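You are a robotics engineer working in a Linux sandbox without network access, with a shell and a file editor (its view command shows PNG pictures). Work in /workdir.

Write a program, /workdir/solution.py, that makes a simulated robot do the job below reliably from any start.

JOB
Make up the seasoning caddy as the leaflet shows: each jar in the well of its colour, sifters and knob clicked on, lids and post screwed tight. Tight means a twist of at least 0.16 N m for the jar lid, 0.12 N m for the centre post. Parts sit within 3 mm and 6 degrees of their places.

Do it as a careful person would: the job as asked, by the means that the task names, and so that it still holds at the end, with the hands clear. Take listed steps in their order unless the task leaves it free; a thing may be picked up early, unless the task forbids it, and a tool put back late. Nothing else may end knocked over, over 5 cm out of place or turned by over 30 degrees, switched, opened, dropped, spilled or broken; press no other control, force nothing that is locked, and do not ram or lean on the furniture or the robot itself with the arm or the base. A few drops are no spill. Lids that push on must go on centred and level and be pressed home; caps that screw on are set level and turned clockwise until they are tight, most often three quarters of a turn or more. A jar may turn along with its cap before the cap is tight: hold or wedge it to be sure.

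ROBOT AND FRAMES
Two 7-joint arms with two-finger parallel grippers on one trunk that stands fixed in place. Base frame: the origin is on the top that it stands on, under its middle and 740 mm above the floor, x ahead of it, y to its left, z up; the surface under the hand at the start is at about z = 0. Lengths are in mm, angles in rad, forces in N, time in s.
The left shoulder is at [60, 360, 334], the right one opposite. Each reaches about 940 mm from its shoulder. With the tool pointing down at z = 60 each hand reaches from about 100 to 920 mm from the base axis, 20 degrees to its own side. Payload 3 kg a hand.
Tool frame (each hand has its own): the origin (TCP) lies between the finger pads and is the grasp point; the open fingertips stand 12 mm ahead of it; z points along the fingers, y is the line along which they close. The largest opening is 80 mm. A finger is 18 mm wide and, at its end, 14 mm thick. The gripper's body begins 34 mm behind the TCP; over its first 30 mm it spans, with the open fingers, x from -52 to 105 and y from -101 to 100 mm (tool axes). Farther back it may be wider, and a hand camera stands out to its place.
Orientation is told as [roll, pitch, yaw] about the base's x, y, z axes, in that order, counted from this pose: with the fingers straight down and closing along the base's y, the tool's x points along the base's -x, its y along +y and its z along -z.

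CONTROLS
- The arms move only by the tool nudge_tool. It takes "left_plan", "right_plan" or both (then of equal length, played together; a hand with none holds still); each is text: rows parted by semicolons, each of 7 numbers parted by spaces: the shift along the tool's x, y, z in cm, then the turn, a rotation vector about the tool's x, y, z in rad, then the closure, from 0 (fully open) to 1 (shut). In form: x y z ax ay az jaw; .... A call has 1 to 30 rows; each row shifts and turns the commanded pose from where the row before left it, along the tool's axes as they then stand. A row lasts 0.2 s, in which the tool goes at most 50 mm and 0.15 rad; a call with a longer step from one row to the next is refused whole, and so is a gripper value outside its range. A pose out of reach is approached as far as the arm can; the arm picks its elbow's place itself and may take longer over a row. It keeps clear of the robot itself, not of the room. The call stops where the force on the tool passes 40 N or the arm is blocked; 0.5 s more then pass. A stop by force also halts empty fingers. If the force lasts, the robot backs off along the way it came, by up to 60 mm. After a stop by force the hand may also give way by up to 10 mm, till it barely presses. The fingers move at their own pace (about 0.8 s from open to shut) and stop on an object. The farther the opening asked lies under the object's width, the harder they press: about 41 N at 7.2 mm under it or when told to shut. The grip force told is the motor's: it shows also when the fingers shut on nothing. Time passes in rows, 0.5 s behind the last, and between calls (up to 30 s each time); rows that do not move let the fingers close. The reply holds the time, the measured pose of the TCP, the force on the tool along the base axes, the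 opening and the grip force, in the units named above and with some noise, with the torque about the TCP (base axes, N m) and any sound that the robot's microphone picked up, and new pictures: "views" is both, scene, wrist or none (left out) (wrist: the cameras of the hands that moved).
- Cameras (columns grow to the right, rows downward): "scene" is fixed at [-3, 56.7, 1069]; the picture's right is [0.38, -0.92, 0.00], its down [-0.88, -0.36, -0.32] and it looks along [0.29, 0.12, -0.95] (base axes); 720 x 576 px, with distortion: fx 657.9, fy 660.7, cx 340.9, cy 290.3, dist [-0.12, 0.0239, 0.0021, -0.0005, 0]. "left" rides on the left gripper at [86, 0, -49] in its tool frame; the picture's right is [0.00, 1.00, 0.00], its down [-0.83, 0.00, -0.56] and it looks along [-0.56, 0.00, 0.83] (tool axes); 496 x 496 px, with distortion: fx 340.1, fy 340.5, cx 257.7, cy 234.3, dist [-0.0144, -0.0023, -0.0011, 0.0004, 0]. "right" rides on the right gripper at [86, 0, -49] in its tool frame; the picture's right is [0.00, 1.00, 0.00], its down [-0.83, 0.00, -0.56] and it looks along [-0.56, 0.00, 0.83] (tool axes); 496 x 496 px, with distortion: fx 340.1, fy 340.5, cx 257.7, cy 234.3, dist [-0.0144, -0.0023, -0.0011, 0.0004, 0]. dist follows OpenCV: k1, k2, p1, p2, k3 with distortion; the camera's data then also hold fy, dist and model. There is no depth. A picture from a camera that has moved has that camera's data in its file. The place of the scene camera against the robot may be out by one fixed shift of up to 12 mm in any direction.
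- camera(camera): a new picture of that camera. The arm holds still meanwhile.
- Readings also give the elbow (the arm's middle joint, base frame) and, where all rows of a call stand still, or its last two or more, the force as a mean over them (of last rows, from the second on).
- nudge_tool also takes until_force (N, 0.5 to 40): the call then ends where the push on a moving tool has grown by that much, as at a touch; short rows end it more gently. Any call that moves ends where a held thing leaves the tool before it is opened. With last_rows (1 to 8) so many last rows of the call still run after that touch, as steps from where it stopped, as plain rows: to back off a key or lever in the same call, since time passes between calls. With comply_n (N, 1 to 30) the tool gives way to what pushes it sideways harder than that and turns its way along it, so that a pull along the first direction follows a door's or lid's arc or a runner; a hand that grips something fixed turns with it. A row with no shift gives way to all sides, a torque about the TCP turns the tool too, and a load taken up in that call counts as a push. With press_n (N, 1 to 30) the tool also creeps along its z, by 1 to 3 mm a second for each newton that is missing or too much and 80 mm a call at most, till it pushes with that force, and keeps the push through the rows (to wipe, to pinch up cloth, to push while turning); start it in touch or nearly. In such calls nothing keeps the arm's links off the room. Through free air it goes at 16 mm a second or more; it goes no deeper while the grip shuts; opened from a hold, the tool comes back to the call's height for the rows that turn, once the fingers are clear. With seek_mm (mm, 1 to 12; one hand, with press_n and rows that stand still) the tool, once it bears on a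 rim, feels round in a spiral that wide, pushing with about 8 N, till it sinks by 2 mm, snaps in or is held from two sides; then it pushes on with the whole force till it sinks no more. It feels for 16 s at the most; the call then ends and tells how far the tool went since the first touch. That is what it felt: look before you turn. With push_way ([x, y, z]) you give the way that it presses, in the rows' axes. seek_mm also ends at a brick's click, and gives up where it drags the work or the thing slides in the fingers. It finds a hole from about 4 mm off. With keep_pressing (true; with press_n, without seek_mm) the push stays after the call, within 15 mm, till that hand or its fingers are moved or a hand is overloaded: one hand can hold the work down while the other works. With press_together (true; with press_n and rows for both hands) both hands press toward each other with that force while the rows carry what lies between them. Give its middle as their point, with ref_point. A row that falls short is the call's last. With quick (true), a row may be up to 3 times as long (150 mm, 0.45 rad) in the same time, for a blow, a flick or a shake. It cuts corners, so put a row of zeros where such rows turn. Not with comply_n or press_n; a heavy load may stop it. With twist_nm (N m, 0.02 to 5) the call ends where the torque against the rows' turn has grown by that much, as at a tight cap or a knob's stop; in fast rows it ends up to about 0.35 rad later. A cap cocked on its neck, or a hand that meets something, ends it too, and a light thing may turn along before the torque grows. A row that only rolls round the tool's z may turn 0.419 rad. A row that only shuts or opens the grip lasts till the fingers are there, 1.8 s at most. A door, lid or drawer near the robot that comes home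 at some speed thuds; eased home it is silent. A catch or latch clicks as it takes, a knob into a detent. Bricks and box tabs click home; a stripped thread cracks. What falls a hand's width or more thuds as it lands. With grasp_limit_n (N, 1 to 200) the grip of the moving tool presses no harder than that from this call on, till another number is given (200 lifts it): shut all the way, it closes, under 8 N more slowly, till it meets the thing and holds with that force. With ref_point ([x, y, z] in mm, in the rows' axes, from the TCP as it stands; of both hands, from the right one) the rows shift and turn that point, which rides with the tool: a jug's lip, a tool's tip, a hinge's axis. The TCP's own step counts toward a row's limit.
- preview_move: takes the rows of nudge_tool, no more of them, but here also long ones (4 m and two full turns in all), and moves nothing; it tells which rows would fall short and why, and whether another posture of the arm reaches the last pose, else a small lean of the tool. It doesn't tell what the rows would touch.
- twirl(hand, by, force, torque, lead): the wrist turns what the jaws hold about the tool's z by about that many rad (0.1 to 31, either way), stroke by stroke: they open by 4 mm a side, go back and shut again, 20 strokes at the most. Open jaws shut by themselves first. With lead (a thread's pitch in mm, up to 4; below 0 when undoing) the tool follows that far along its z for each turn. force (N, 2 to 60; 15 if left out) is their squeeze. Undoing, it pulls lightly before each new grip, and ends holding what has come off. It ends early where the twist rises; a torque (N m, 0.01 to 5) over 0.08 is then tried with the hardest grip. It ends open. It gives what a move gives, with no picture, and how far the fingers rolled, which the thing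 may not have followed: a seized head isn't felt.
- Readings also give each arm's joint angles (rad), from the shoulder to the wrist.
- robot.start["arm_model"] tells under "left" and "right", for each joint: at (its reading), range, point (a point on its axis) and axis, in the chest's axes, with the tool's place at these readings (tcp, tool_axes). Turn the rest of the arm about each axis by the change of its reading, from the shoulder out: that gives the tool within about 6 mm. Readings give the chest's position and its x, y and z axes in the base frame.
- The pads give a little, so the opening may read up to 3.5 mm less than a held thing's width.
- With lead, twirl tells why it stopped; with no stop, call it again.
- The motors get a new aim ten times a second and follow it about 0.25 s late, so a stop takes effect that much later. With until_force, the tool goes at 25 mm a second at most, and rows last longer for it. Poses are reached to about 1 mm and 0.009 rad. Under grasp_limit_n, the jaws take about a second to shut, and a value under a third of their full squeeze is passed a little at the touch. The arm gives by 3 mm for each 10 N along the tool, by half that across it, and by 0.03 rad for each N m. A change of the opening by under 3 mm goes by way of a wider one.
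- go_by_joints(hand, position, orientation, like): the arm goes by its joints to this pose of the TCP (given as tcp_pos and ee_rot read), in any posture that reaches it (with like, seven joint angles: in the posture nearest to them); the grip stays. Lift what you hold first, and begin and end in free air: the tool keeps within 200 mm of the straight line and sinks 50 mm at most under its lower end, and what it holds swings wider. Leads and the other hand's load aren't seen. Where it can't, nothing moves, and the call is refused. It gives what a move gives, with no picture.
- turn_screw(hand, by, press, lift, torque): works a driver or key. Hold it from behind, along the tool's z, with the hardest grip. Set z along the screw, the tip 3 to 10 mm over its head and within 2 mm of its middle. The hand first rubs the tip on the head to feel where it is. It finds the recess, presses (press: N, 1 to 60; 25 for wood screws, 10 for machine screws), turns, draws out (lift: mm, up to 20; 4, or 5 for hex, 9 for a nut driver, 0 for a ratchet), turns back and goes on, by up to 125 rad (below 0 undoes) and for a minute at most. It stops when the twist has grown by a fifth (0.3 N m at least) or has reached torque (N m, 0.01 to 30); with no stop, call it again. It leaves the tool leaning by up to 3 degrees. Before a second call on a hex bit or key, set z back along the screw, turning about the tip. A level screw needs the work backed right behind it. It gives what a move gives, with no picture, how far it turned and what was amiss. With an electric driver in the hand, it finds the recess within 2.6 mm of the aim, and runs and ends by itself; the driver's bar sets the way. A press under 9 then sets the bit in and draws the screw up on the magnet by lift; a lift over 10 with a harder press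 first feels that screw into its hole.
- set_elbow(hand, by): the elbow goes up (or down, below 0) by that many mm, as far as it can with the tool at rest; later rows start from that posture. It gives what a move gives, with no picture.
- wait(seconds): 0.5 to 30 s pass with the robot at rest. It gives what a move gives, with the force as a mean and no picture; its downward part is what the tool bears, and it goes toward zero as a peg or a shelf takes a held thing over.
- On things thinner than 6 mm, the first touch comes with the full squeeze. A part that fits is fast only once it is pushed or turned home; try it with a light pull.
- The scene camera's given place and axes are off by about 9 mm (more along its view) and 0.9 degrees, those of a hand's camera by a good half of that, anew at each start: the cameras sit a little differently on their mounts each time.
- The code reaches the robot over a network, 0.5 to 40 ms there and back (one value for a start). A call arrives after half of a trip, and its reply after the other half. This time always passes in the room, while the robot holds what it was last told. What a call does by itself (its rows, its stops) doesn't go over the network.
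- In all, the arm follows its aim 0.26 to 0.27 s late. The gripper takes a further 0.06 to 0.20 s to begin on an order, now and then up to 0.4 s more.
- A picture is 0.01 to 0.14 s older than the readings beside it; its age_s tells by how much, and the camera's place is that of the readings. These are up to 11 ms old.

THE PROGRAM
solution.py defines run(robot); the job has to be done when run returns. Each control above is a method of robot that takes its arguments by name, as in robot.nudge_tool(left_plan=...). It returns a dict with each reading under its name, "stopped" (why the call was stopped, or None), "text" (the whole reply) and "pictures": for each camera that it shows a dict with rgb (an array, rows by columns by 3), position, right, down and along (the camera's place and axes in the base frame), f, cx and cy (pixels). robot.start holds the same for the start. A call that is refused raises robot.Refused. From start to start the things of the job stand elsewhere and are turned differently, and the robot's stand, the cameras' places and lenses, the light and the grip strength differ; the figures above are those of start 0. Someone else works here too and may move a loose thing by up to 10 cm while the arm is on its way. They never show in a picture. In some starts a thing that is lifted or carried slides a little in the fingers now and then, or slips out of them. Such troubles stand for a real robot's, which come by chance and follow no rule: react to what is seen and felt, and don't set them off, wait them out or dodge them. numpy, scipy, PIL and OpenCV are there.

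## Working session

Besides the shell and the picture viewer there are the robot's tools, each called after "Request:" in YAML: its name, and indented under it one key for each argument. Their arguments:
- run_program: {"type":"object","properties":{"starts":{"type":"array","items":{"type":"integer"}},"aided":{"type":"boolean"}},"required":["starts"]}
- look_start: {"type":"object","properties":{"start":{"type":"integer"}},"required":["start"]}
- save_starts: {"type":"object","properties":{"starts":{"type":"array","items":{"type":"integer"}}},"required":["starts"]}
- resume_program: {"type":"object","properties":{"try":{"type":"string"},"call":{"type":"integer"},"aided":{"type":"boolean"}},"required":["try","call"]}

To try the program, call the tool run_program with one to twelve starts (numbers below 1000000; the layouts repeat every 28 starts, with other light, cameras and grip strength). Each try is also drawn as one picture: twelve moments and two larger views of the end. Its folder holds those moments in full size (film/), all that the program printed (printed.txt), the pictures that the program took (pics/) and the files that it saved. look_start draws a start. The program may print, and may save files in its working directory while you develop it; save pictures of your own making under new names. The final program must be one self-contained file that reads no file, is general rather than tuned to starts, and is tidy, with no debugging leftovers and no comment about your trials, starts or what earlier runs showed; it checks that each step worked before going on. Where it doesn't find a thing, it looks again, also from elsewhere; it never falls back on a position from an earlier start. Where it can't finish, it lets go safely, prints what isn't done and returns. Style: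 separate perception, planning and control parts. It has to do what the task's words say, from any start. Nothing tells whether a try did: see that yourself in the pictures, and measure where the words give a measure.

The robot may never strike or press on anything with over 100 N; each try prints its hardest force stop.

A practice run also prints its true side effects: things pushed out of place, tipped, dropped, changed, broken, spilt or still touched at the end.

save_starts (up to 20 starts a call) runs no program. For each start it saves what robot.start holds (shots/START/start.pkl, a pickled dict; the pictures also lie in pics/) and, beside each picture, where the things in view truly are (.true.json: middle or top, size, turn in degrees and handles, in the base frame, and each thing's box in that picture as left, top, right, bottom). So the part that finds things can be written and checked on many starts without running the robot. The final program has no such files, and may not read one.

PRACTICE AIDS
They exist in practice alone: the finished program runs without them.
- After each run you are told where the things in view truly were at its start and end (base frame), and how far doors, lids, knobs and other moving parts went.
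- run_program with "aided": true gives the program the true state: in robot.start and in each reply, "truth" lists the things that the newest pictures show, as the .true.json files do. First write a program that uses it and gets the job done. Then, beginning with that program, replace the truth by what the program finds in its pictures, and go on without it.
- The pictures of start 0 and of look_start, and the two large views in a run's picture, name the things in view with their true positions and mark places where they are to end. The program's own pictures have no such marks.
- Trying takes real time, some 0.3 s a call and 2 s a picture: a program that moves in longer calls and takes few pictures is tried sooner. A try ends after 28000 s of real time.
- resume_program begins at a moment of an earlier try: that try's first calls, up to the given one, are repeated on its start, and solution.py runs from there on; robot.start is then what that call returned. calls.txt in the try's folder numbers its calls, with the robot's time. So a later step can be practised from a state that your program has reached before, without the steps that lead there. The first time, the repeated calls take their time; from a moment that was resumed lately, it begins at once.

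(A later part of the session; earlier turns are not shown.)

```bash
cd /workdir; cat src/s2a_view.py src/s2b_colour.py src/s2c_table.py
```

```text
# ======================================================================================================
# Perception: pictures
# ======================================================================================================

def given_pose(picture):
    pose = shift(picture["position"])
    axes = np.stack([picture[axis] for axis in ("right", "down", "along")], 1)
    pose[:3, :3] = Rotation.from_matrix(axes).as_matrix()
    return pose


@dataclass(eq=False)
class Camera:
    """What is learnt about one hand's camera."""
    mount: np.ndarray                                               # its given pose in the tool frame
    error: np.ndarray = field(default_factory=lambda: np.zeros(6))  # how it really sits, as a twist
    cast: np.ndarray = None                                         # the table's hue as it shows it


class View:
    """One picture of a hand's camera, freed of distortion."""

    def __init__(self, picture, camera):
        self.camera, self.given = camera, given_pose(picture)
        self.focal = np.array([picture["f"], picture.get("fy", picture["f"])])
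        self.centre = np.array([picture["cx"], picture["cy"]])
        matrix = np.diag([*self.focal, 1])
        matrix[:2, 2] = self.centre
        self.size = np.array(picture["rgb"].shape[1::-1])
        maps = cv2.initUndistortRectifyMap(matrix, np.array(picture.get("dist", np.zeros(5)), float), None, matrix,
                                           self.size.tolist(), cv2.CV_32FC1)
        self.rgb = cv2.remap(np.ascontiguousarray(picture["rgb"], np.uint8), *maps, cv2.INTER_CUBIC,
                             borderMode=cv2.BORDER_REPLICATE)
        self.fixed_depth = np.full(self.size[::-1] // 2 + 1, np.inf, np.float32)

    @property
    def pose(self):
        return self.given @ twist(self.camera.error)

    def pixels(self, seen):
        """Pixels of points in the camera's frame, and whether they are in the picture."""
        pixels = seen[..., :2] / np.maximum(seen[..., 2:], 1) * self.focal + self.centre
        inside = ((pixels > 3) & (pixels < self.size - 4)).all(-1) & (seen[..., 2] > 20)
        return np.where(inside[..., None], pixels, 0), inside

    def depth_with(self, balls):
        """A half-size picture of how far off the robot and these balls are."""
        centres = place(inverse(self.pose), balls[:, :3])
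        depth = np.full_like(self.fixed_depth, np.inf)
        for index in np.argsort(-centres[:, 2]):
            (x, y, z), radius = centres[index], balls[index, 3]
            if z > radius + 5 and max(abs(x), abs(y)) < z + 2 * radius:
                centre = (np.array([x, y]) / z * self.focal + self.centre) / 2
                size = self.focal[0] / 2 * radius / np.sqrt(z * z - radius * radius)
                stretch = length(centres[index]) / np.sqrt(z * z - radius * radius)
                cv2.ellipse(depth, (centre, (2 * size * stretch, 2 * size), np.degrees(np.arctan2(y, x))), z, -1)
        return np.minimum(depth, self.fixed_depth)

    def shows(self, seen, depth):
        """Pixels of points in the camera's frame, and whether nothing in the depth picture hides them."""
        pixels, inside = self.pixels(seen)
        column, row = np.moveaxis((pixels / 2 + 0.5).astype(int), -1, 0)
        return pixels, inside & (seen[..., 2] < depth[row, column])

    def rays(self, pixels):
        return unit(np.c_[(pixels - self.centre) / self.focal, np.ones(len(pixels))])


# ======================================================================================================
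# Perception: exact poses from edges, and how the cameras sit
# ======================================================================================================

CAMERA_SPREAD = np.array([5, 5, 5, 0.008, 0.008, 0.008])


def visible_edges(shape, pose, view, depth):
    """The outline and the creases of a shape as a view shows them: ends in the camera's frame."""
    to_camera = inverse(view.pose) @ pose
    eye = inverse(to_camera)[:3, 3]
    middles = shape.edges[:, :2].mean(1)
    rays = unit(eye - middles)
    facing = np.einsum("nki,ni->nk", shape.edges[:, 2:], rays)
    index = np.flatnonzero((facing.prod(1) < 0) | shape.sharp & (facing.max(1) > 0.15))
    towards_eye = middles[index, None] + rays[index, None] * np.geomspace(2, 140, 16)[:, None]
    index = index[~shape.contains(towards_eye, 0.3).any(1)]
    index = index[view.shows(place(to_camera, middles[index]), depth)[1]]
    return place(to_camera, shape.edges[index, 0]), place(to_camera, shape.edges[index, 1])


def edge_misses(view, first, second, reach):
    """Looks across each edge for the nearest clear step in colour.

    Returns the edges' middles, how each one's pixel offset grows with a shift of it, the offsets, weights.
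    """
    middles = (first + second) / 2
    pixels = view.pixels(middles)[0]
    along = (second[:, :2] / second[:, 2:] - first[:, :2] / first[:, 2:]) * view.focal
    weights = np.minimum(length(along) / 5, 1)
    along = unit(along)
    across = along[:, ::-1] * [1, -1]
    offsets = np.arange(-reach - 1.5, reach + 1.6, 0.5)
    spots = pixels[:, None] + offsets[:, None] * across[:, None]
    profile = sum(cv2.remap(view.rgb, (spots + side * along[:, None]).astype(np.float32), None, cv2.INTER_LINEAR,
                            borderMode=cv2.BORDER_REPLICATE).astype(np.float32) for side in (-1.2, 0, 1.2)) / 3
    profile = ndimage.gaussian_filter1d(profile, 1.0, axis=1)
    steps = (profile[:, 2:] - profile[:, :-2]) / (profile.mean((1, 2), keepdims=True) + 12)
    strength = length(steps) + 1.5 * length(steps - steps.mean(2, keepdims=True))
    before, here, after = strength[:, :-2], strength[:, 1:-1], strength[:, 2:]
    offsets = offsets[2:-2]
    merit = np.sqrt(here) * ((here >= before) & (here >= after)) * np.exp(-(offsets / (reach + 0.5)) ** 2)
    best = np.arange(len(merit)), merit.argmax(1)
    before, here, after = before[best], here[best], after[best]
    misses = offsets[best[1]] + 0.25 * (after - before) / np.maximum(2 * here - before - after, 1e-6)
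    clarity = np.clip((here - 0.03) / 0.12, 0, 1) * (merit[best] > 0)
    slope = across * view.focal / middles[:, 2:]
    slope = np.c_[slope, -(slope * middles[:, :2]).sum(1) / middles[:, 2]]
    return middles, slope, np.where(clarity > 0, misses, reach), weights, clarity


def fit_edges(sightings, spreads, cameras=(), reaches=(5, 4, 3, 2, 2)):
    """Moves parts, and the given cameras on their mounts, until the parts' edges lie on those in the pictures.

    `sightings` maps each part to pairs of a view and its depth picture.  `spreads` maps each part to a
    6 x 6 matrix whose columns are the shifts and turns (base axes, about its middle) that it may well make.
    Returns for each part the share of its edges that was found.
    """
    parts, cameras = list(sightings), list(cameras)
    moved = np.r_[np.zeros(6 * len(parts)), *[camera.error / CAMERA_SPREAD for camera in cameras]]
    for reach in reaches:
        normal, pull, support = np.eye(len(moved)), -moved, {}
        for index, part in enumerate(parts):
            found = total = 1e-6
            for view, depth in sightings[part]:
                first, second = visible_edges(part.shape, part.pose, view, depth)
                if not len(first):
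                    continue
                middles, slope, misses, weights, clarity = edge_misses(view, first, second, reach)
                found += weights @ ((abs(misses) < 1.2) & (clarity > 0))
                total += weights.sum()
                pose, rows = view.pose, np.zeros((len(misses), len(moved)))
                outer = slope @ pose[:3, :3].T
                lever = place(pose, middles) - part.middle
                rows[:, 6 * index:6 * index + 6] = np.c_[outer, np.cross(lever, outer)] @ spreads[part]
                if view.camera in cameras:
                    start = 6 * (len(parts) + cameras.index(view.camera))
                    rows[:, start:start + 6] = -np.c_[slope, np.cross(middles, slope)] * CAMERA_SPREAD
                weights = weights * clarity / (1 + (misses / (0.3 * reach)) ** 2)
                normal += rows.T @ (rows * weights[:, None])
                pull += rows.T @ (weights * misses)
            support[part] = found / total
        step = np.linalg.solve(normal, pull)
        moved += step
        for part, change in zip(parts, step.reshape(-1, 6)):
            part.pose = about(part.middle, twist(spreads[part] @ change)) @ part.pose
        for camera, change in zip(cameras, step.reshape(-1, 6)[len(parts):]):
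            camera.error = camera.error + change * CAMERA_SPREAD
    return support


def matched_rays(views):
    """Rows of two views' indices and the rays along which both see the same speck of texture."""
    sift, matcher, features, rows = cv2.SIFT_create(500, contrastThreshold=0.02), cv2.BFMatcher(), [], []
    for view in views:
        grey = cv2.cvtColor(view.rgb, cv2.COLOR_RGB2GRAY)
        clear = cv2.resize(np.uint8(view.fixed_depth > 200), grey.shape[::-1])
        keys, descriptors = sift.detectAndCompute(np.uint8(np.clip(75 * np.log(grey / 8 + 0.75), 0, 255)), clear)
        features.append((view.rays(np.array([key.pt for key in keys]).reshape(-1, 2) - 0.25), descriptors))
    for i, j in zip(*np.triu_indices(len(views), 1)):
        apart = length(views[i].given[:3, 3] - views[j].given[:3, 3])
        if 30 < apart < 600 and min(len(features[i][0]), len(features[j][0])) > 1:
            for best, second in matcher.knnMatch(features[i][1], features[j][1], k=2):
                if best.distance < 0.75 * second.distance:
                    rows.append([i, j, *features[i][0][best.queryIdx], *features[j][0][best.trainIdx]])
    return np.array(rows).reshape(-1, 8)


def align_cameras(views, cameras):
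    """A first measure of how the cameras sit: rays to the same speck must meet."""
    rows = matched_rays(views)
    given = np.array([view.given for view in views])
    owner = [cameras.index(view.camera) for view in views]

    def meet(errors):
        poses = given @ twist(errors.reshape(-1, 6) * CAMERA_SPREAD)[owner]
        first, second = poses[rows[:, 0].astype(int)], poses[rows[:, 1].astype(int)]
        one = np.einsum("nij,nj->ni", first[:, :3, :3], rows[:, 2:5])
        other = np.einsum("nij,nj->ni", second[:, :3, :3], rows[:, 5:])
        base, normal = second[:, :3, 3] - first[:, :3, 3], np.cross(one, other)
        ranges = np.array([(np.cross(base, ray) * normal).sum(1) for ray in (other, one)])
        ranges /= (normal ** 2).sum(1) + 1e-9
        return views[0].focal[0] * (base * unit(normal)).sum(1) / np.maximum(np.hypot(*ranges), 1), ranges

    errors = np.zeros(6 * len(cameras))
    misses, ranges = meet(errors)
    rows = rows[(abs(misses) < 15) & ((ranges > 80) & (ranges < 900)).all(0)]
    for scale in (4, 1.5, 0.5, 0.3):
        errors = least_squares(lambda x: np.r_[meet(x)[0], 0.3 * x], errors, loss="cauchy", f_scale=scale).x
    for camera, error in zip(cameras, errors.reshape(-1, 6)):
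        camera.error = error * CAMERA_SPREAD


# ======================================================================================================
# Perception: colours
# ======================================================================================================

# Hue (degrees) and saturation in the plane of log(R/G), log(B/G); their scatter along and across; the log
# of the brightness against the surroundings, and its scatter.
MATERIALS = {
    "wood": (-57, 0.42, 0.06, 0.018, 0.0, 0.16), "beige": (-62, 0.22, 0.035, 0.014, 0.0, 0.16),
    "teal": (-170, 0.42, 0.05, 0.035, 0.0, 0.16), "paper": (-58, 0.08, 0.045, 0.02, 0.1, 0.35),
    "white": (-61, 0.08, 0.045, 0.03, 0.55, 0.25), "black": (-49, 0.1, 0.09, 0.07, -0.8, 0.4),
    "brown": (-47, 0.52, 0.11, 0.035, -0.75, 0.32), "glass": (-59, 0.16, 0.07, 0.03, 0.05, 0.4),
    "steel": (-49, 0.14, 0.14, 0.03, -0.3, 0.5), "hole": (-47, 0.45, 0.25, 0.08, -1.5, 0.45),
    "shade": (-61, 0.12, 0.1, 0.08, -0.2, 0.6),
    "red": (-13, 0.95, 0.3, 0.11, -0.4, 0.4), "red spice": (-20, 0.75, 0.3, 0.09, -0.4, 0.4),
    "yellow": (-78, 1.3, 0.45, 0.08, -0.1, 0.3), "yellow spice": (-64, 0.95, 0.35, 0.09, -0.2, 0.3),
    "green": (-124, 0.73, 0.25, 0.14, -0.4, 0.4), "green spice": (-90, 0.45, 0.15, 0.08, -0.4, 0.4),
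    "purple": (46, 0.58, 0.22, 0.11, -0.45, 0.35), "purple spice": (-66, 0.34, 0.08, 0.035, -0.05, 0.4),
    "blue": (113, 0.45, 0.19, 0.08, -0.4, 0.35), "blue spice": (-50, 0.18, 0.08, 0.045, -0.7, 0.4),
}
FLOORS = ("wood", "beige", "teal")


def tint(material):
    hue, saturation = MATERIALS[material][:2]
    return saturation * np.array([np.cos(np.radians(hue)), np.sin(np.radians(hue))])


def chroma(rgb):
    logs = np.log(cv2.GaussianBlur(rgb.astype(np.float32), (0, 0), 0.7) + 4)
    return logs[..., ::2] - logs[..., 1:2]


def colour_cast(views):
    """How far a camera's colours are off, going by the table's wood."""
    hues = np.concatenate([chroma(view.rgb)[::6, ::6].reshape(-1, 2) for view in views]) - tint("wood")
    cast = np.zeros(2)
    for reach in (0.14, 0.1, 0.08, 0.06, 0.06):
        cast = np.r_[hues[length(hues - cast) < reach], [cast]].mean(0)
    return cast


@lru_cache(maxsize=40)
def colour_features(view):
    """Chroma, and brightness against the surroundings, for every second pixel."""
    pose = view.pose
    distance = np.clip(pose[2, 3] / max(-pose[2, 2], 0.3), 160, 600)
    grey = cv2.GaussianBlur(view.rgb, (0, 0), 0.7)[::2, ::2].mean(2)
    around = cv2.medianBlur(np.uint8(grey), 2 * int(28 * view.focal[0] / distance) + 1)
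    hues = chroma(view.rgb)[::2, ::2] - view.camera.cast
    return np.dstack([hues, np.log((grey + 4) / (around + 4.0))]).astype(np.float32)


def likelihood(features, material, use_brightness=True):
    _, saturation, along, across, brightness, scatter = MATERIALS[material]
    axis = unit(tint(material)).astype(np.float32)
    squares = ((features[..., :2] @ axis - saturation) / along) ** 2 + (
        features[..., 1::-1] @ (axis * np.float32([1, -1])) / across) ** 2
    if use_brightness:
        squares = squares + ((features[..., 2] - brightness) / scatter) ** 2
    return (1 + squares / 6) ** -4.5 / (16 * along * across * (scatter if use_brightness else 0.4))


@lru_cache(maxsize=40)
def background(view):
    return sum(likelihood(colour_features(view), floor) for floor in FLOORS) / 3 + 0.05


@lru_cache(maxsize=400)
def evidence(view, material):
    """From -1 to 1: whether each pixel shows this material rather than a floor or anything else."""
    odds = likelihood(colour_features(view), material) / background(view)
    return np.float16(np.clip(np.log(odds + 1e-6) / 2.5, -1, 1))


@lru_cache(maxsize=40)
def floor_shares(view):
    """For each pixel the chance that it shows wood, beige or teal, whatever the shade."""
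    chances = np.dstack([likelihood(colour_features(view), name, False) for name in (*FLOORS, "paper")])
    return np.float16(chances[..., :3] / (chances.sum(2, keepdims=True) + 0.3))


def sample(view, depth, seen, image):
    """A half-size image's values at points in the camera's frame, and which of the points are in sight."""
    pixels, shown = view.shows(seen, depth)
    column, row = np.moveaxis((pixels / 2 + 0.5).astype(int), -1, 0)
    return image[row, column], shown


def colour_score(shape, poses, sights):
    """For each pose: the visible area (mm2, over all views) weighed by its evidence, and that area itself."""
    score, area = np.zeros((2, len(poses)))
    for view, depth in sights:
        to_camera = np.float32(inverse(view.pose) @ poses)
        seen = place(to_camera, np.float32(shape.points))
        facing = -np.einsum("pni,pni->pn", np.float32(shape.areas) @ to_camera[:, :3, :3].swapaxes(1, 2), unit(seen))
        for material in set(shape.materials):
            chosen = shape.materials == material
            values, shown = sample(view, depth, seen[:, chosen], evidence(view, material))
            weights = np.maximum(facing[:, chosen], 0) * shown
            score += (weights * values).sum(1)
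            area += weights.sum(1)
    return score, area


def climb(score, poses, spread, rng, settle=None, rounds=6, keep=5, brood=14):
    """The best pose found by varying the best ones again and again; `spread` is in base axes."""
    values = score(poses)
    for scale in 0.65 ** np.arange(rounds):
        best = np.argsort(-values)[:keep]
        parents = np.repeat(poses[best], brood, 0)
        centres = shift(parents[:, :3, 3])
        young = centres @ twist(rng.normal(size=(len(parents), 6)) * spread * scale) @ inverse(centres) @ parents
        young = settle(young) if settle else young
        poses, values = np.concatenate([poses[best], young]), np.r_[values[best], score(young)]
    return poses[values.argmax()], values.max()


# ======================================================================================================
# Perception: the table, its boards, the walls and the leaflets
# ======================================================================================================

BOARD = 8.0                                 # thickness of the cutting boards
PAGE_HALF, PAGE_SLOPE, STAND_DEPTH = 210.0, np.array([139.0, 0, 264]), 193.0


class TableMap:
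    """A plan of the table: which floor each cell has, as far as it has been seen."""

    STEP = 8.0
    XS, YS = np.arange(-140, 1000, STEP), np.arange(-1200, 1300, STEP)

    def __init__(self):
        self.cells = grid(self.XS, self.YS, [BOARD / 2])
        self.sums = np.zeros((len(self.cells), 4))

    def add(self, view, depth):
        shares, shown = sample(view, depth, place(inverse(view.pose), self.cells), floor_shares(view))
        weights = shown * (length(self.cells - view.pose[:3, 3]) < 800)
        self.sums += np.c_[shares, np.ones(len(shares))] * weights[:, None]

    def floors(self):
        """For each cell the index of its floor, or -1."""
        shares = self.sums[:, :3] / np.maximum(self.sums[:, 3:], 1)
        return np.where(shares.sum(1) > 0.5, shares.argmax(1), -1).reshape(len(self.XS), -1)

    def extent(self):
        """How far the table is known to go: back, left and right."""
        wood = ndimage.binary_opening(self.floors() == 0, np.ones((5, 5))) & (self.XS[:, None] > 100)
        xs, ys = self.XS[wood.sum(1) > 14], self.YS[wood[self.XS < 480].sum(0) > 10]
        return (xs.max(), ys.max(), ys.min()) if len(xs) and len(ys) else (0.0, 0.0, 0.0)

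    def heights(self):
        """The floor's height in each cell.  A board is a rectangle, whatever stands on it."""
        back, left, _ = self.extent()
        floors = np.where((self.XS[:, None] < back - 30) & (self.YS < left - 30), self.floors(), -1)
        mask = np.zeros(floors.shape, np.uint8)
        for floor in (1, 2):
            patches, count = ndimage.label(ndimage.binary_opening(floors == floor, np.ones((4, 4))))
            if count:
                largest = patches == 1 + np.bincount(patches.ravel())[1:].argmax()
                corners = cv2.boxPoints(cv2.minAreaRect(np.float32(np.argwhere(largest)[:, ::-1])))
                cv2.fillConvexPoly(mask, np.round(corners).astype(np.int32), 1)
        return BOARD * mask

    def lookup(self, plan, points):
        index = np.round((points[..., :2] - [self.XS[0], self.YS[0]]) / self.STEP).astype(int)
        return plan[tuple(np.moveaxis(np.clip(index, 0, np.array(plan.shape) - 1), -1, 0))]


def leaflet_points(pose):
    page = grid(np.linspace(0, 1, 28), np.linspace(-PAGE_HALF, PAGE_HALF, 39))
    sides = grid(np.linspace(0, STAND_DEPTH, 17), [-PAGE_HALF, -150, 150, PAGE_HALF], np.arange(0, 265, 12))
    behind = (sides[:, 0] >= sides[:, 2] * PAGE_SLOPE[0] / PAGE_SLOPE[2]) & (
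        (abs(sides[:, 1]) < PAGE_HALF) | (sides[:, 2] == 0))
    return place(pose, np.r_[page[:, :1] * PAGE_SLOPE + page[:, 1:] * [0, 1, 0], sides[behind]])


def find_leaflets(views, extent, rng):
    """Poses (middle of the front foot, x pointing back) of the leaflets on their stands."""
    def outline(margin):
        rise, half = np.linspace(0.03, 0.9, 12)[:, None] * PAGE_SLOPE, PAGE_HALF - margin
        foot = grid([margin], np.linspace(-200, 200, 24), [1.9 * max(margin, 0)])
        return np.r_[foot, rise + [0, half, 0], rise - [0, half, 0]]

    def score(poses, margins):
        total = np.zeros(len(poses))
        for view in views:
            to_camera = np.float32(inverse(view.pose) @ poses)
            bare = 1 - floor_shares(view).sum(2, dtype=np.float32)
            for margin in margins:
                inner, shown = sample(view, view.fixed_depth, place(to_camera, outline(margin)),
                                      evidence(view, "paper") > 0)
                outer, also = sample(view, view.fixed_depth, place(to_camera, outline(-margin)), bare)
                total += ((inner * (1 - outer) - 0.5 * (1 - inner)) * (shown & also)).sum(1) / len(margins)
        return total

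    back, left, right = extent
    x, y, yaw = grid(np.arange(340, back - 150, 40), np.arange(right, left - 150, 50), [-0.5, -0.25, 0, 0.25, 0.5]).T
    starts = shift(np.c_[x, y, 0 * x]) @ rot_z(yaw)
    rough, found = score(starts, [30]), []
    for _ in range(3):
        if not len(rough) or rough.max() < -1e5:
            break
        pose, _ = climb(partial(score, margins=[8, 24]), starts[np.argsort(-rough)[:12]], [20, 25, 0, 0, 0, 0.12],
                        rng, rounds=4, brood=10)
        pose, value = climb(partial(score, margins=[3, 6]), pose[None], [6, 8, 0, 0, 0, 0.03], rng, rounds=4, brood=8)
        rough[abs(starts[:, 1, 3] - pose[1, 3]) < 2 * PAGE_HALF] = -1e6
        if value > 20 and all(abs(pose[1, 3] - other[1, 3]) > 400 for other in found):
            found.append(pose)
    return found


def find_clutter(sights, extent):
    """Points of low things that are no known part: no view shows a floor there, and some show a thing."""
    back, left, right = extent
    points = grid(np.arange(-60, back - 15, 10), np.arange(right + 15, left - 15, 10), np.arange(8, 130, 15))
    free, filled = np.zeros((2, len(points)))
    for view, depth in sights:
        floor = cv2.dilate(floor_shares(view).sum(2, dtype=np.float32), np.ones((2, 2))) > 0.25
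        kinds = np.where(np.isfinite(depth[:len(floor), :floor.shape[1]]), 0, np.where(floor, 1, 2))
        kind, shown = sample(view, depth, place(inverse(view.pose), points), kinds)
        free += shown & (kind == 1)
        filled += shown & (kind == 2)
    solid = ((filled >= 2) & (filled > 4 * free)).reshape(len(np.unique(points[:, 0])), -1, 9)
    patches, _ = ndimage.label(solid, np.ones((3, 3, 3)))
    grounded = np.flatnonzero(np.bincount(patches[..., :2].ravel())[1:] >= 5) + 1
    return points[np.isin(patches, grounded).ravel()]
```

```bash
cd /workdir; cat src/s2d_parts.py src/s2e_scene.py
```

```text
# ======================================================================================================
# Perception: finding the parts
# ======================================================================================================

ANY_WAY = np.diag([5, 5, 4, 0.15, 0.15, 0.15])
SLIDING = np.diag([4, 4, 0.1, 0, 0, 0.1])
FROM_AFAR, FROM_CLOSE = (4, 3, 3, 2, 2), (10, 7, 5, 3, 2, 2)     # pixels within which edges are sought


def resting_ways(name):
    """The turns in which a loose part may lie, in groups that look alike."""
    kind = name.split()[-1]
    ways = [rot_z(np.arange(3 if SHAPES[name].square else 1) * np.pi / 6)]
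    if kind in ("jar", "post"):
        ways.append(rot_z(np.arange(20) * TURN / 20) @ rot_y(np.pi / 2))
    return ways


def likely_places(name, sights, cells, expected):
    """Where in a plan of cells (rows, columns, xy) the colours of a part show; clear and near places first."""
    material, heights = {"sifter": ("white", [12]), "lid": ("black", [20]), "knob": ("brown", [18]),
                         "post": ("brown", [16, 70]), "caddy": ("purple", [20])}.get(
        name, (name.split()[0], [25, 52]))
    peaks = []
    for height in heights:
        points = np.dstack([cells, np.full(cells.shape[:2], height)]).reshape(-1, 3)
        total, seen = np.zeros((2, len(points)))
        for view, depth in sights:
            values, shown = sample(view, depth, place(inverse(view.pose), points), evidence(view, material))
            total += (1 + values) * shown
            seen += shown
        plan = ndimage.gaussian_filter((total / (seen + 0.5)).reshape(cells.shape[:2]), 1.0)
        best = (plan == ndimage.maximum_filter(plan, 9)) & (plan > 0.55)
        peaks += zip(plan[best], cells[best])
    places = []
    for _, cell in sorted(peaks, key=lambda peak: length(peak[1] - expected[:2]) / 700 - peak[0]):
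        if all(length(cell - other) > 22 for other in places):
            places.append(cell)
    return places


def in_sight(point, sights, most):
    """The nearest of the sights that show a point."""
    seen = [place(inverse(view.pose), point[None]) for view, _ in sights]
    order = sorted(range(len(sights)), key=lambda index: length(seen[index][0]))
    return [sights[i] for i in order if sights[i][0].shows(seen[i] * 0.85, sights[i][1])[1][0]][:most]


def search_pose(name, starts, sights, floors, rng):
    """The pose of a loose part, near one of the starts, that its colours support best."""
    shape = SHAPES[name]
    centre = shift(UP * shape.height / 2)

    def drop(poses):
        lowest = (poses[:, 2, :3] @ (shape.cloud[::2] - centre[:3, 3]).T).min(1) + poses[:, 2, 3]
        return shift((np.clip(lowest, min(floors), max(floors)) - lowest)[:, None] * UP) @ poses

    def score(poses):
        return colour_score(shape, poses @ inverse(centre), sights)[0]

    rocking = 0.04 if name == "post" else 0.1
    return climb(score, drop(starts @ centre), [5, 5, 4, rocking, rocking, 0.15], rng, drop)[0] @ inverse(centre)


def grade(part, sights, spread, reaches):
    """Fits a part to its edges.  Returns how well edges and colours bear it out: above 0 it is there."""
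    support = fit_edges({part: sights}, {part: spread}, reaches=reaches)[part]
    (score,), (area,) = colour_score(part.shape, part.pose[None], sights)
    return support + 0.6 * score / (area + 300) - 0.7


def face_up(part):
    """Of the directions (base axes) in which a part's flat faces look, the one that is nearest to up."""
    axes = part.pose[:3, :3].T if part.shape.square else part.pose[:3, 2:3].T
    return max(np.r_[axes, -axes], key=lambda axis: axis[2])


def levelled(part, floor, ray):
    """The pose of a part laid flat on a floor; its middle moves along a ray."""
    flat = about(part.middle, turned_onto(face_up(part), UP)) @ part.pose
    return shift(ray * (floor - place(flat, part.shape.cloud)[:, 2].min()) / ray[2]) @ flat


def shows_socket(middle, sights):
    """Whether a dark hole shows in the top of a knob, which then lies on its head."""
    depths = []
    for view, _ in sights[:3]:
        seen = place(inverse(view.pose), middle[None] + UP * SHAPES["knob"].height / 2)
        (pixel,), scale = view.pixels(seen)[0], view.focal[0] / seen[0, 2]
        size = 2 * int(8 * scale) + 1
        patch = np.log(cv2.getRectSubPix(view.rgb, (3 * size, 3 * size), pixel.tolist()).mean(2) + 8)
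        patch = ndimage.gaussian_filter(patch, max(0.8 * scale, 0.5))
        middle = slice(5 * size // 4, -(5 * size // 4))
        depths.append(ndimage.black_tophat(patch, size)[middle, middle].max())
    return np.median(depths) > 0.7


def settle(part, floors, reaches):
    """Fits a loose part to its sights, flat on one of the floors unless it clearly leans.  Returns its grade.

    The round knob hardly shows a lean, so at a board's edge it is never taken to be level.
    """
    free = Part(part.name, part.pose)
    value = grade(free, part.sights, ANY_WAY, reaches)
    if part.kind == "knob" and shows_socket(free.middle, part.sights) != (free.pose[2, 2] < 0):
        free.pose = about(free.middle, rot_x(np.pi)) @ free.pose
        value = grade(free, part.sights, ANY_WAY, reaches)
    slant, fits = np.arccos(min(face_up(free)[2], 1)), []
    must_be_flat = slant < (0.6 if part.kind == "knob" else 0.2) if len(floors) == 1 else slant < 0.07
    if not must_be_flat or part.kind == "knob" and len(floors) > 1:
        fits.append((value - 0.06, free.pose))
    for floor in floors if slant < 0.6 and (part.kind != "knob" or len(floors) == 1) else []:
        level = Part(part.name, levelled(free, floor, free.middle - part.sights[0][0].pose[:3, 3]))
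        fits.append((grade(level, part.sights, SLIDING, reaches[-4:]), level.pose))
    value, part.pose = max(fits, key=lambda fit: fit[0])
    return value


def identify(name, spot, sights, floors, rng):
    """The best fit of a loose part of this name near a spot: its grade and the part."""
    sights, fits = in_sight(np.r_[spot, 25], sights, 6), [(-np.inf, None)]
    for turns in resting_ways(name) if sights else []:
        along = np.arange(-48, 49, 16) if name == "post" and len(turns) > 1 else [0]
        aside = np.arange(-24, 25, 8) if name.endswith("jar") else [-8, 0, 8]
        starts = (turns[:, None] @ shift(grid([0], [0], along) - UP * SHAPES[name].height / 2)).reshape(-1, 4, 4)
        starts = shift(grid(aside, aside, [0]) + [*spot, 0])[:, None] @ starts
        part = Part(name, search_pose(name, starts.reshape(-1, 4, 4), sights, floors, rng), sights)
        near = length(sights[0][0].pose[:3, 3] - part.middle) < 300
        fits.append((settle(part, floors, FROM_CLOSE if near else FROM_AFAR), part))
    return max(fits, key=lambda fit: fit[0])


def search_caddy(starts, members, sights, rng):
    """The caddy's pose that the colours support best; `members` pairs shapes with their poses in its frame."""
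    def score(poses):
        return sum(colour_score(shape, poses @ offset, sights)[0] for shape, offset in members)

    rough = np.concatenate([score(chunk) for chunk in np.array_split(starts, len(starts) // 500 + 1)])
    return climb(score, starts[np.argsort(-rough)[:12]], [6, 6, 0, 0, 0, 0.1], rng, rounds=7)[0]


# ======================================================================================================
# Perception: all that is known of the scene
# ======================================================================================================

NEAR_WALLS = np.array([700.0, 540.0, -1300.0])      # back, left, right: counted as walls till more table is seen
IN_FINGERS = np.diag([2.5, 0.3, 2.5, 0.015, 0.08, 0.015])


class Scene:
    """The table, the parts and the other things on it."""

    def __init__(self, robot_balls, rng):
        self.rng, self.table, self.parts = rng, TableMap(), []
        taken = (robot_balls[:, :2] + robot_balls[:, 3:]).max(0) + 20
        self.walls = self.near_walls = np.r_[np.maximum(NEAR_WALLS[:2], taken), NEAR_WALLS[2]]
        self.floor = self.table.heights()
        self.leaflets = self.clutter = np.zeros((0, 3))

    @property
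    def caddy(self):
        return next((part for part in self.parts if part.name == "caddy"), None)

    def lacking(self, name):
        return NEEDED[name] - sum(part.name == name for part in self.parts)

    def loose(self, name):
        return [part for part in self.parts if part.name == name and not part.base]

    def open_seats(self, kind):
        return [seat for seat in seats_for(kind, self.parts)
                if not any(part.name == seat.name and part.base is seat.base for part in self.parts)]

    def points(self, without=()):
        """Points on everything that stands on the table."""
        return np.concatenate([self.leaflets, self.clutter] + [p.cloud() for p in self.parts if p not in without])

    def sights(self, views, without=()):
        balls = np.concatenate([np.zeros((0, 4))] + [part.balls() for part in self.parts if part not in without])
        return [(view, view.depth_with(balls)) for view in views]

    def floors_near(self, point):
        """The heights on which a loose part may stand about here."""
        if length(point[:2] - self.caddy.pose[:2, 3]) < self.caddy.shape.half_width:
            return [CADDY_TOP]
        return np.unique(self.table.lookup(self.floor, point[:2] + grid([-32, 0, 32], [-32, 0, 32])))

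    def free_spots(self, without=()):
        """Middles of level, empty patches of the table, and how far the nearest thing is from each."""
        (back, left, right), cells, patch = self.table.extent(), self.table.cells[:, :2], np.ones((11, 11))
        seen = ndimage.binary_erosion(ndimage.binary_closing(self.table.floors() >= 0, patch), patch)
        level = ndimage.minimum_filter(self.floor, 11) == ndimage.maximum_filter(self.floor, 11)
        inside = ((cells > [100, right + 100]) & (cells < [back - 130, left - 130])).all(1)
        spots = np.c_[cells, self.floor.ravel()][(seen & level).ravel() & inside]
        return spots, cKDTree(np.r_[self.points(without), STAND][:, :2]).query(spots[:, :2])[0]

    def move(self, part, pose):
        """Gives a part a new pose; what is mounted on it goes along."""
        motion = pose @ inverse(part.pose)
        for other in self.parts:
            if part in other.stack():
                other.pose = motion @ other.pose

    def map_table(self, views):
        """Takes the cameras' colour casts, the table's plan and its walls from these views."""
        for cached in (colour_features, background, evidence, floor_shares):
            cached.cache_clear()
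        for camera in {view.camera for view in views}:
            camera.cast = colour_cast([view for view in views if view.camera is camera])
        self.table = TableMap()
        for view in views:
            self.table.add(view, view.fixed_depth)
        self.walls = np.r_[np.maximum(self.near_walls[:2], self.table.extent()[:2]), NEAR_WALLS[2]]
        self.floor = self.table.heights()

    def map_leaflets(self, views):
        poses = find_leaflets(views, self.table.extent(), self.rng)
        self.leaflets = np.concatenate([np.zeros((0, 3))] + [leaflet_points(pose) for pose in poses])
        for view in views:
            view.fixed_depth = view.depth_with(balls_at(self.leaflets, 8))

    def map_clutter(self, views):
        self.clutter = find_clutter(self.sights(views), self.table.extent())
        self._clear_clutter(self.parts)

    def _clear_clutter(self, parts):
        """Forgets the clutter that these parts account for."""
        for part in parts:
            self.clutter = self.clutter[cKDTree(part.cloud()[:, :2]).query(self.clutter[:, :2])[0] > 24]

    def _cells(self, around, reach):
        back, left, right = self.table.extent()
        low, high = np.array([-60, right]), np.array([back, left])
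        if around is not None:
            low, high = np.maximum(low, around[:2] - reach), np.minimum(high, around[:2] + reach)
        xs, ys = (np.arange(first, max(last, first + 12), 6) for first, last in zip(low, high))
        return grid(xs, ys).reshape(len(xs), -1, 2)

    def find_caddy(self, views):
        """Looks for the caddy anywhere in these views; tells whether it is there."""
        sights, best = self.sights(views), (0.0, None)
        for spot in likely_places("caddy", sights, self._cells(None, 0), np.array([300, 0]))[:8]:
            starts = shift(np.r_[spot, 0]) @ rot_z(np.arange(36) * TURN / 36) @ inverse(well_pose("purple"))
            starts[:, 2, 3], near = 0, in_sight(np.r_[spot, 25], sights, 6)
            caddy = Part("caddy", search_caddy(starts, [(SHAPES["caddy"], np.eye(4))], near, self.rng), near)
            best = max(best, (grade(caddy, near, SLIDING, FROM_AFAR), caddy), key=lambda fit: fit[0])
        self.parts += [best[1]] if best[1] else []
        return best[1] is not None

    def refind_caddy(self, views, reach):
        """Looks for the caddy, with its jars, within `reach` of its last place; tells whether it is there."""
        caddy = self.caddy
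        jars = [part for part in self.parts if part.base is caddy and part.kind == "jar"]
        members = [(part.shape, inverse(caddy.pose) @ part.pose) for part in [caddy] + jars]
        steps = np.arange(-reach, reach + 1, 12)
        x, y, yaw = grid(steps, steps, np.linspace(-1, 1, 7) * reach / 200).T
        sights = self.sights(views, [part for part in self.parts if caddy in part.stack()])
        self.move(caddy, search_caddy(shift(np.c_[x, y, 0 * x]) @ caddy.pose @ rot_z(yaw), members, sights, self.rng))
        caddy.sights = self.sights(views, [caddy])
        fitted = Part("caddy", caddy.pose)
        value = grade(fitted, caddy.sights, SLIDING, FROM_CLOSE)
        self.move(caddy, fitted.pose)
        return value > 0

    def find(self, name, views, around=None, reach=0.0):
        """Looks for the lacking loose parts of a name, anywhere or within `reach` of a place.

        The farther from the caddy something lies, the better it has to match to count as a part of its kit.
        """
        sights, fits, lacking = self.sights(views), [], self.lacking(name)
        expected = self.caddy.middle if around is None else around
        for spot in likely_places(name, sights, self._cells(around, reach), expected)[:lacking + 9]:
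            if sum(value > 0.5 for value, _ in fits) >= lacking:
                break
            value, part = identify(name, spot, sights, self.floors_near(spot), self.rng)
            if part and not under_stand(part.middle) and not any(overlap(part, p) for p in self.parts):
                value -= max(0, length(part.middle - self.caddy.middle) - 620) / 400
                rivals = [fit for fit in fits if overlap(part, fit[1])]
                if all(value > fit[0] for fit in rivals):
                    fits = [fit for fit in fits if fit not in rivals] + [(value, part)]
        found = [part for value, part in sorted(fits, key=lambda fit: -fit[0])[:lacking] if value > 0.15]
        self.parts += found
        self._clear_clutter(found)
        return found

    def confirm(self, part, view):
        """Whether a close view shows a part about where it is believed to be; if so it refines the pose."""
        sights = self.sights([view], part.stack()[:-1] or [part])
        trial, fixed = Part(part.name, part.pose, sights), part.base or part is self.caddy
        if fixed:
            value = grade(trial, sights, SLIDING, FROM_CLOSE)
        else:
            value = settle(trial, self.floors_near(part.middle), FROM_CLOSE)
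        if value < 0:
            return False
        if part.sights and length(trial.middle - part.middle) < (1.5 if fixed else 5):
            trial.sights = sights + part.sights[:3]
            if fixed:
                grade(trial, trial.sights, SLIDING, FROM_AFAR)
            else:
                settle(trial, self.floors_near(part.middle), FROM_AFAR)
        part.sights = trial.sights
        self.move(part, trial.pose)
        return True

    def calibrate(self, views, cameras):
        """Refines how the cameras sit, together with the places of the level parts."""
        parts = [part for part in self.parts if part.stands and part.kind in ("caddy", "sifter", "lid")]
        for part in parts:
            part.sights = in_sight(part.middle, self.sights(views, [part]), 8)
        for _ in range(2):
            fit_edges({part: part.sights for part in parts}, {part: SLIDING for part in parts}, cameras)
        for part in self.parts:
            if part is not self.caddy:
                part.sights = in_sight(part.middle, self.sights(views, [part]), 5) or part.sights
                settle(part, self.floors_near(part.middle), FROM_AFAR)


def overlap(part, other):
    """Whether two fits claim the same room."""
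    return other.shape.contains(place(inverse(other.pose), part.cloud()), 2).mean() > 0.1 or (
        length(part.middle - other.middle) < 20)


def held_pose(name, pose, view, tool):
    """Where a view shows a part that is believed to be held at this pose; both poses are in the tool frame."""
    part, axes = Part(name, tool @ pose), np.kron(np.eye(2), tool[:3, :3])
    grade(part, [(view, view.fixed_depth)], axes @ IN_FINGERS, (14, *FROM_CLOSE))
    return inverse(tool) @ part.pose
```

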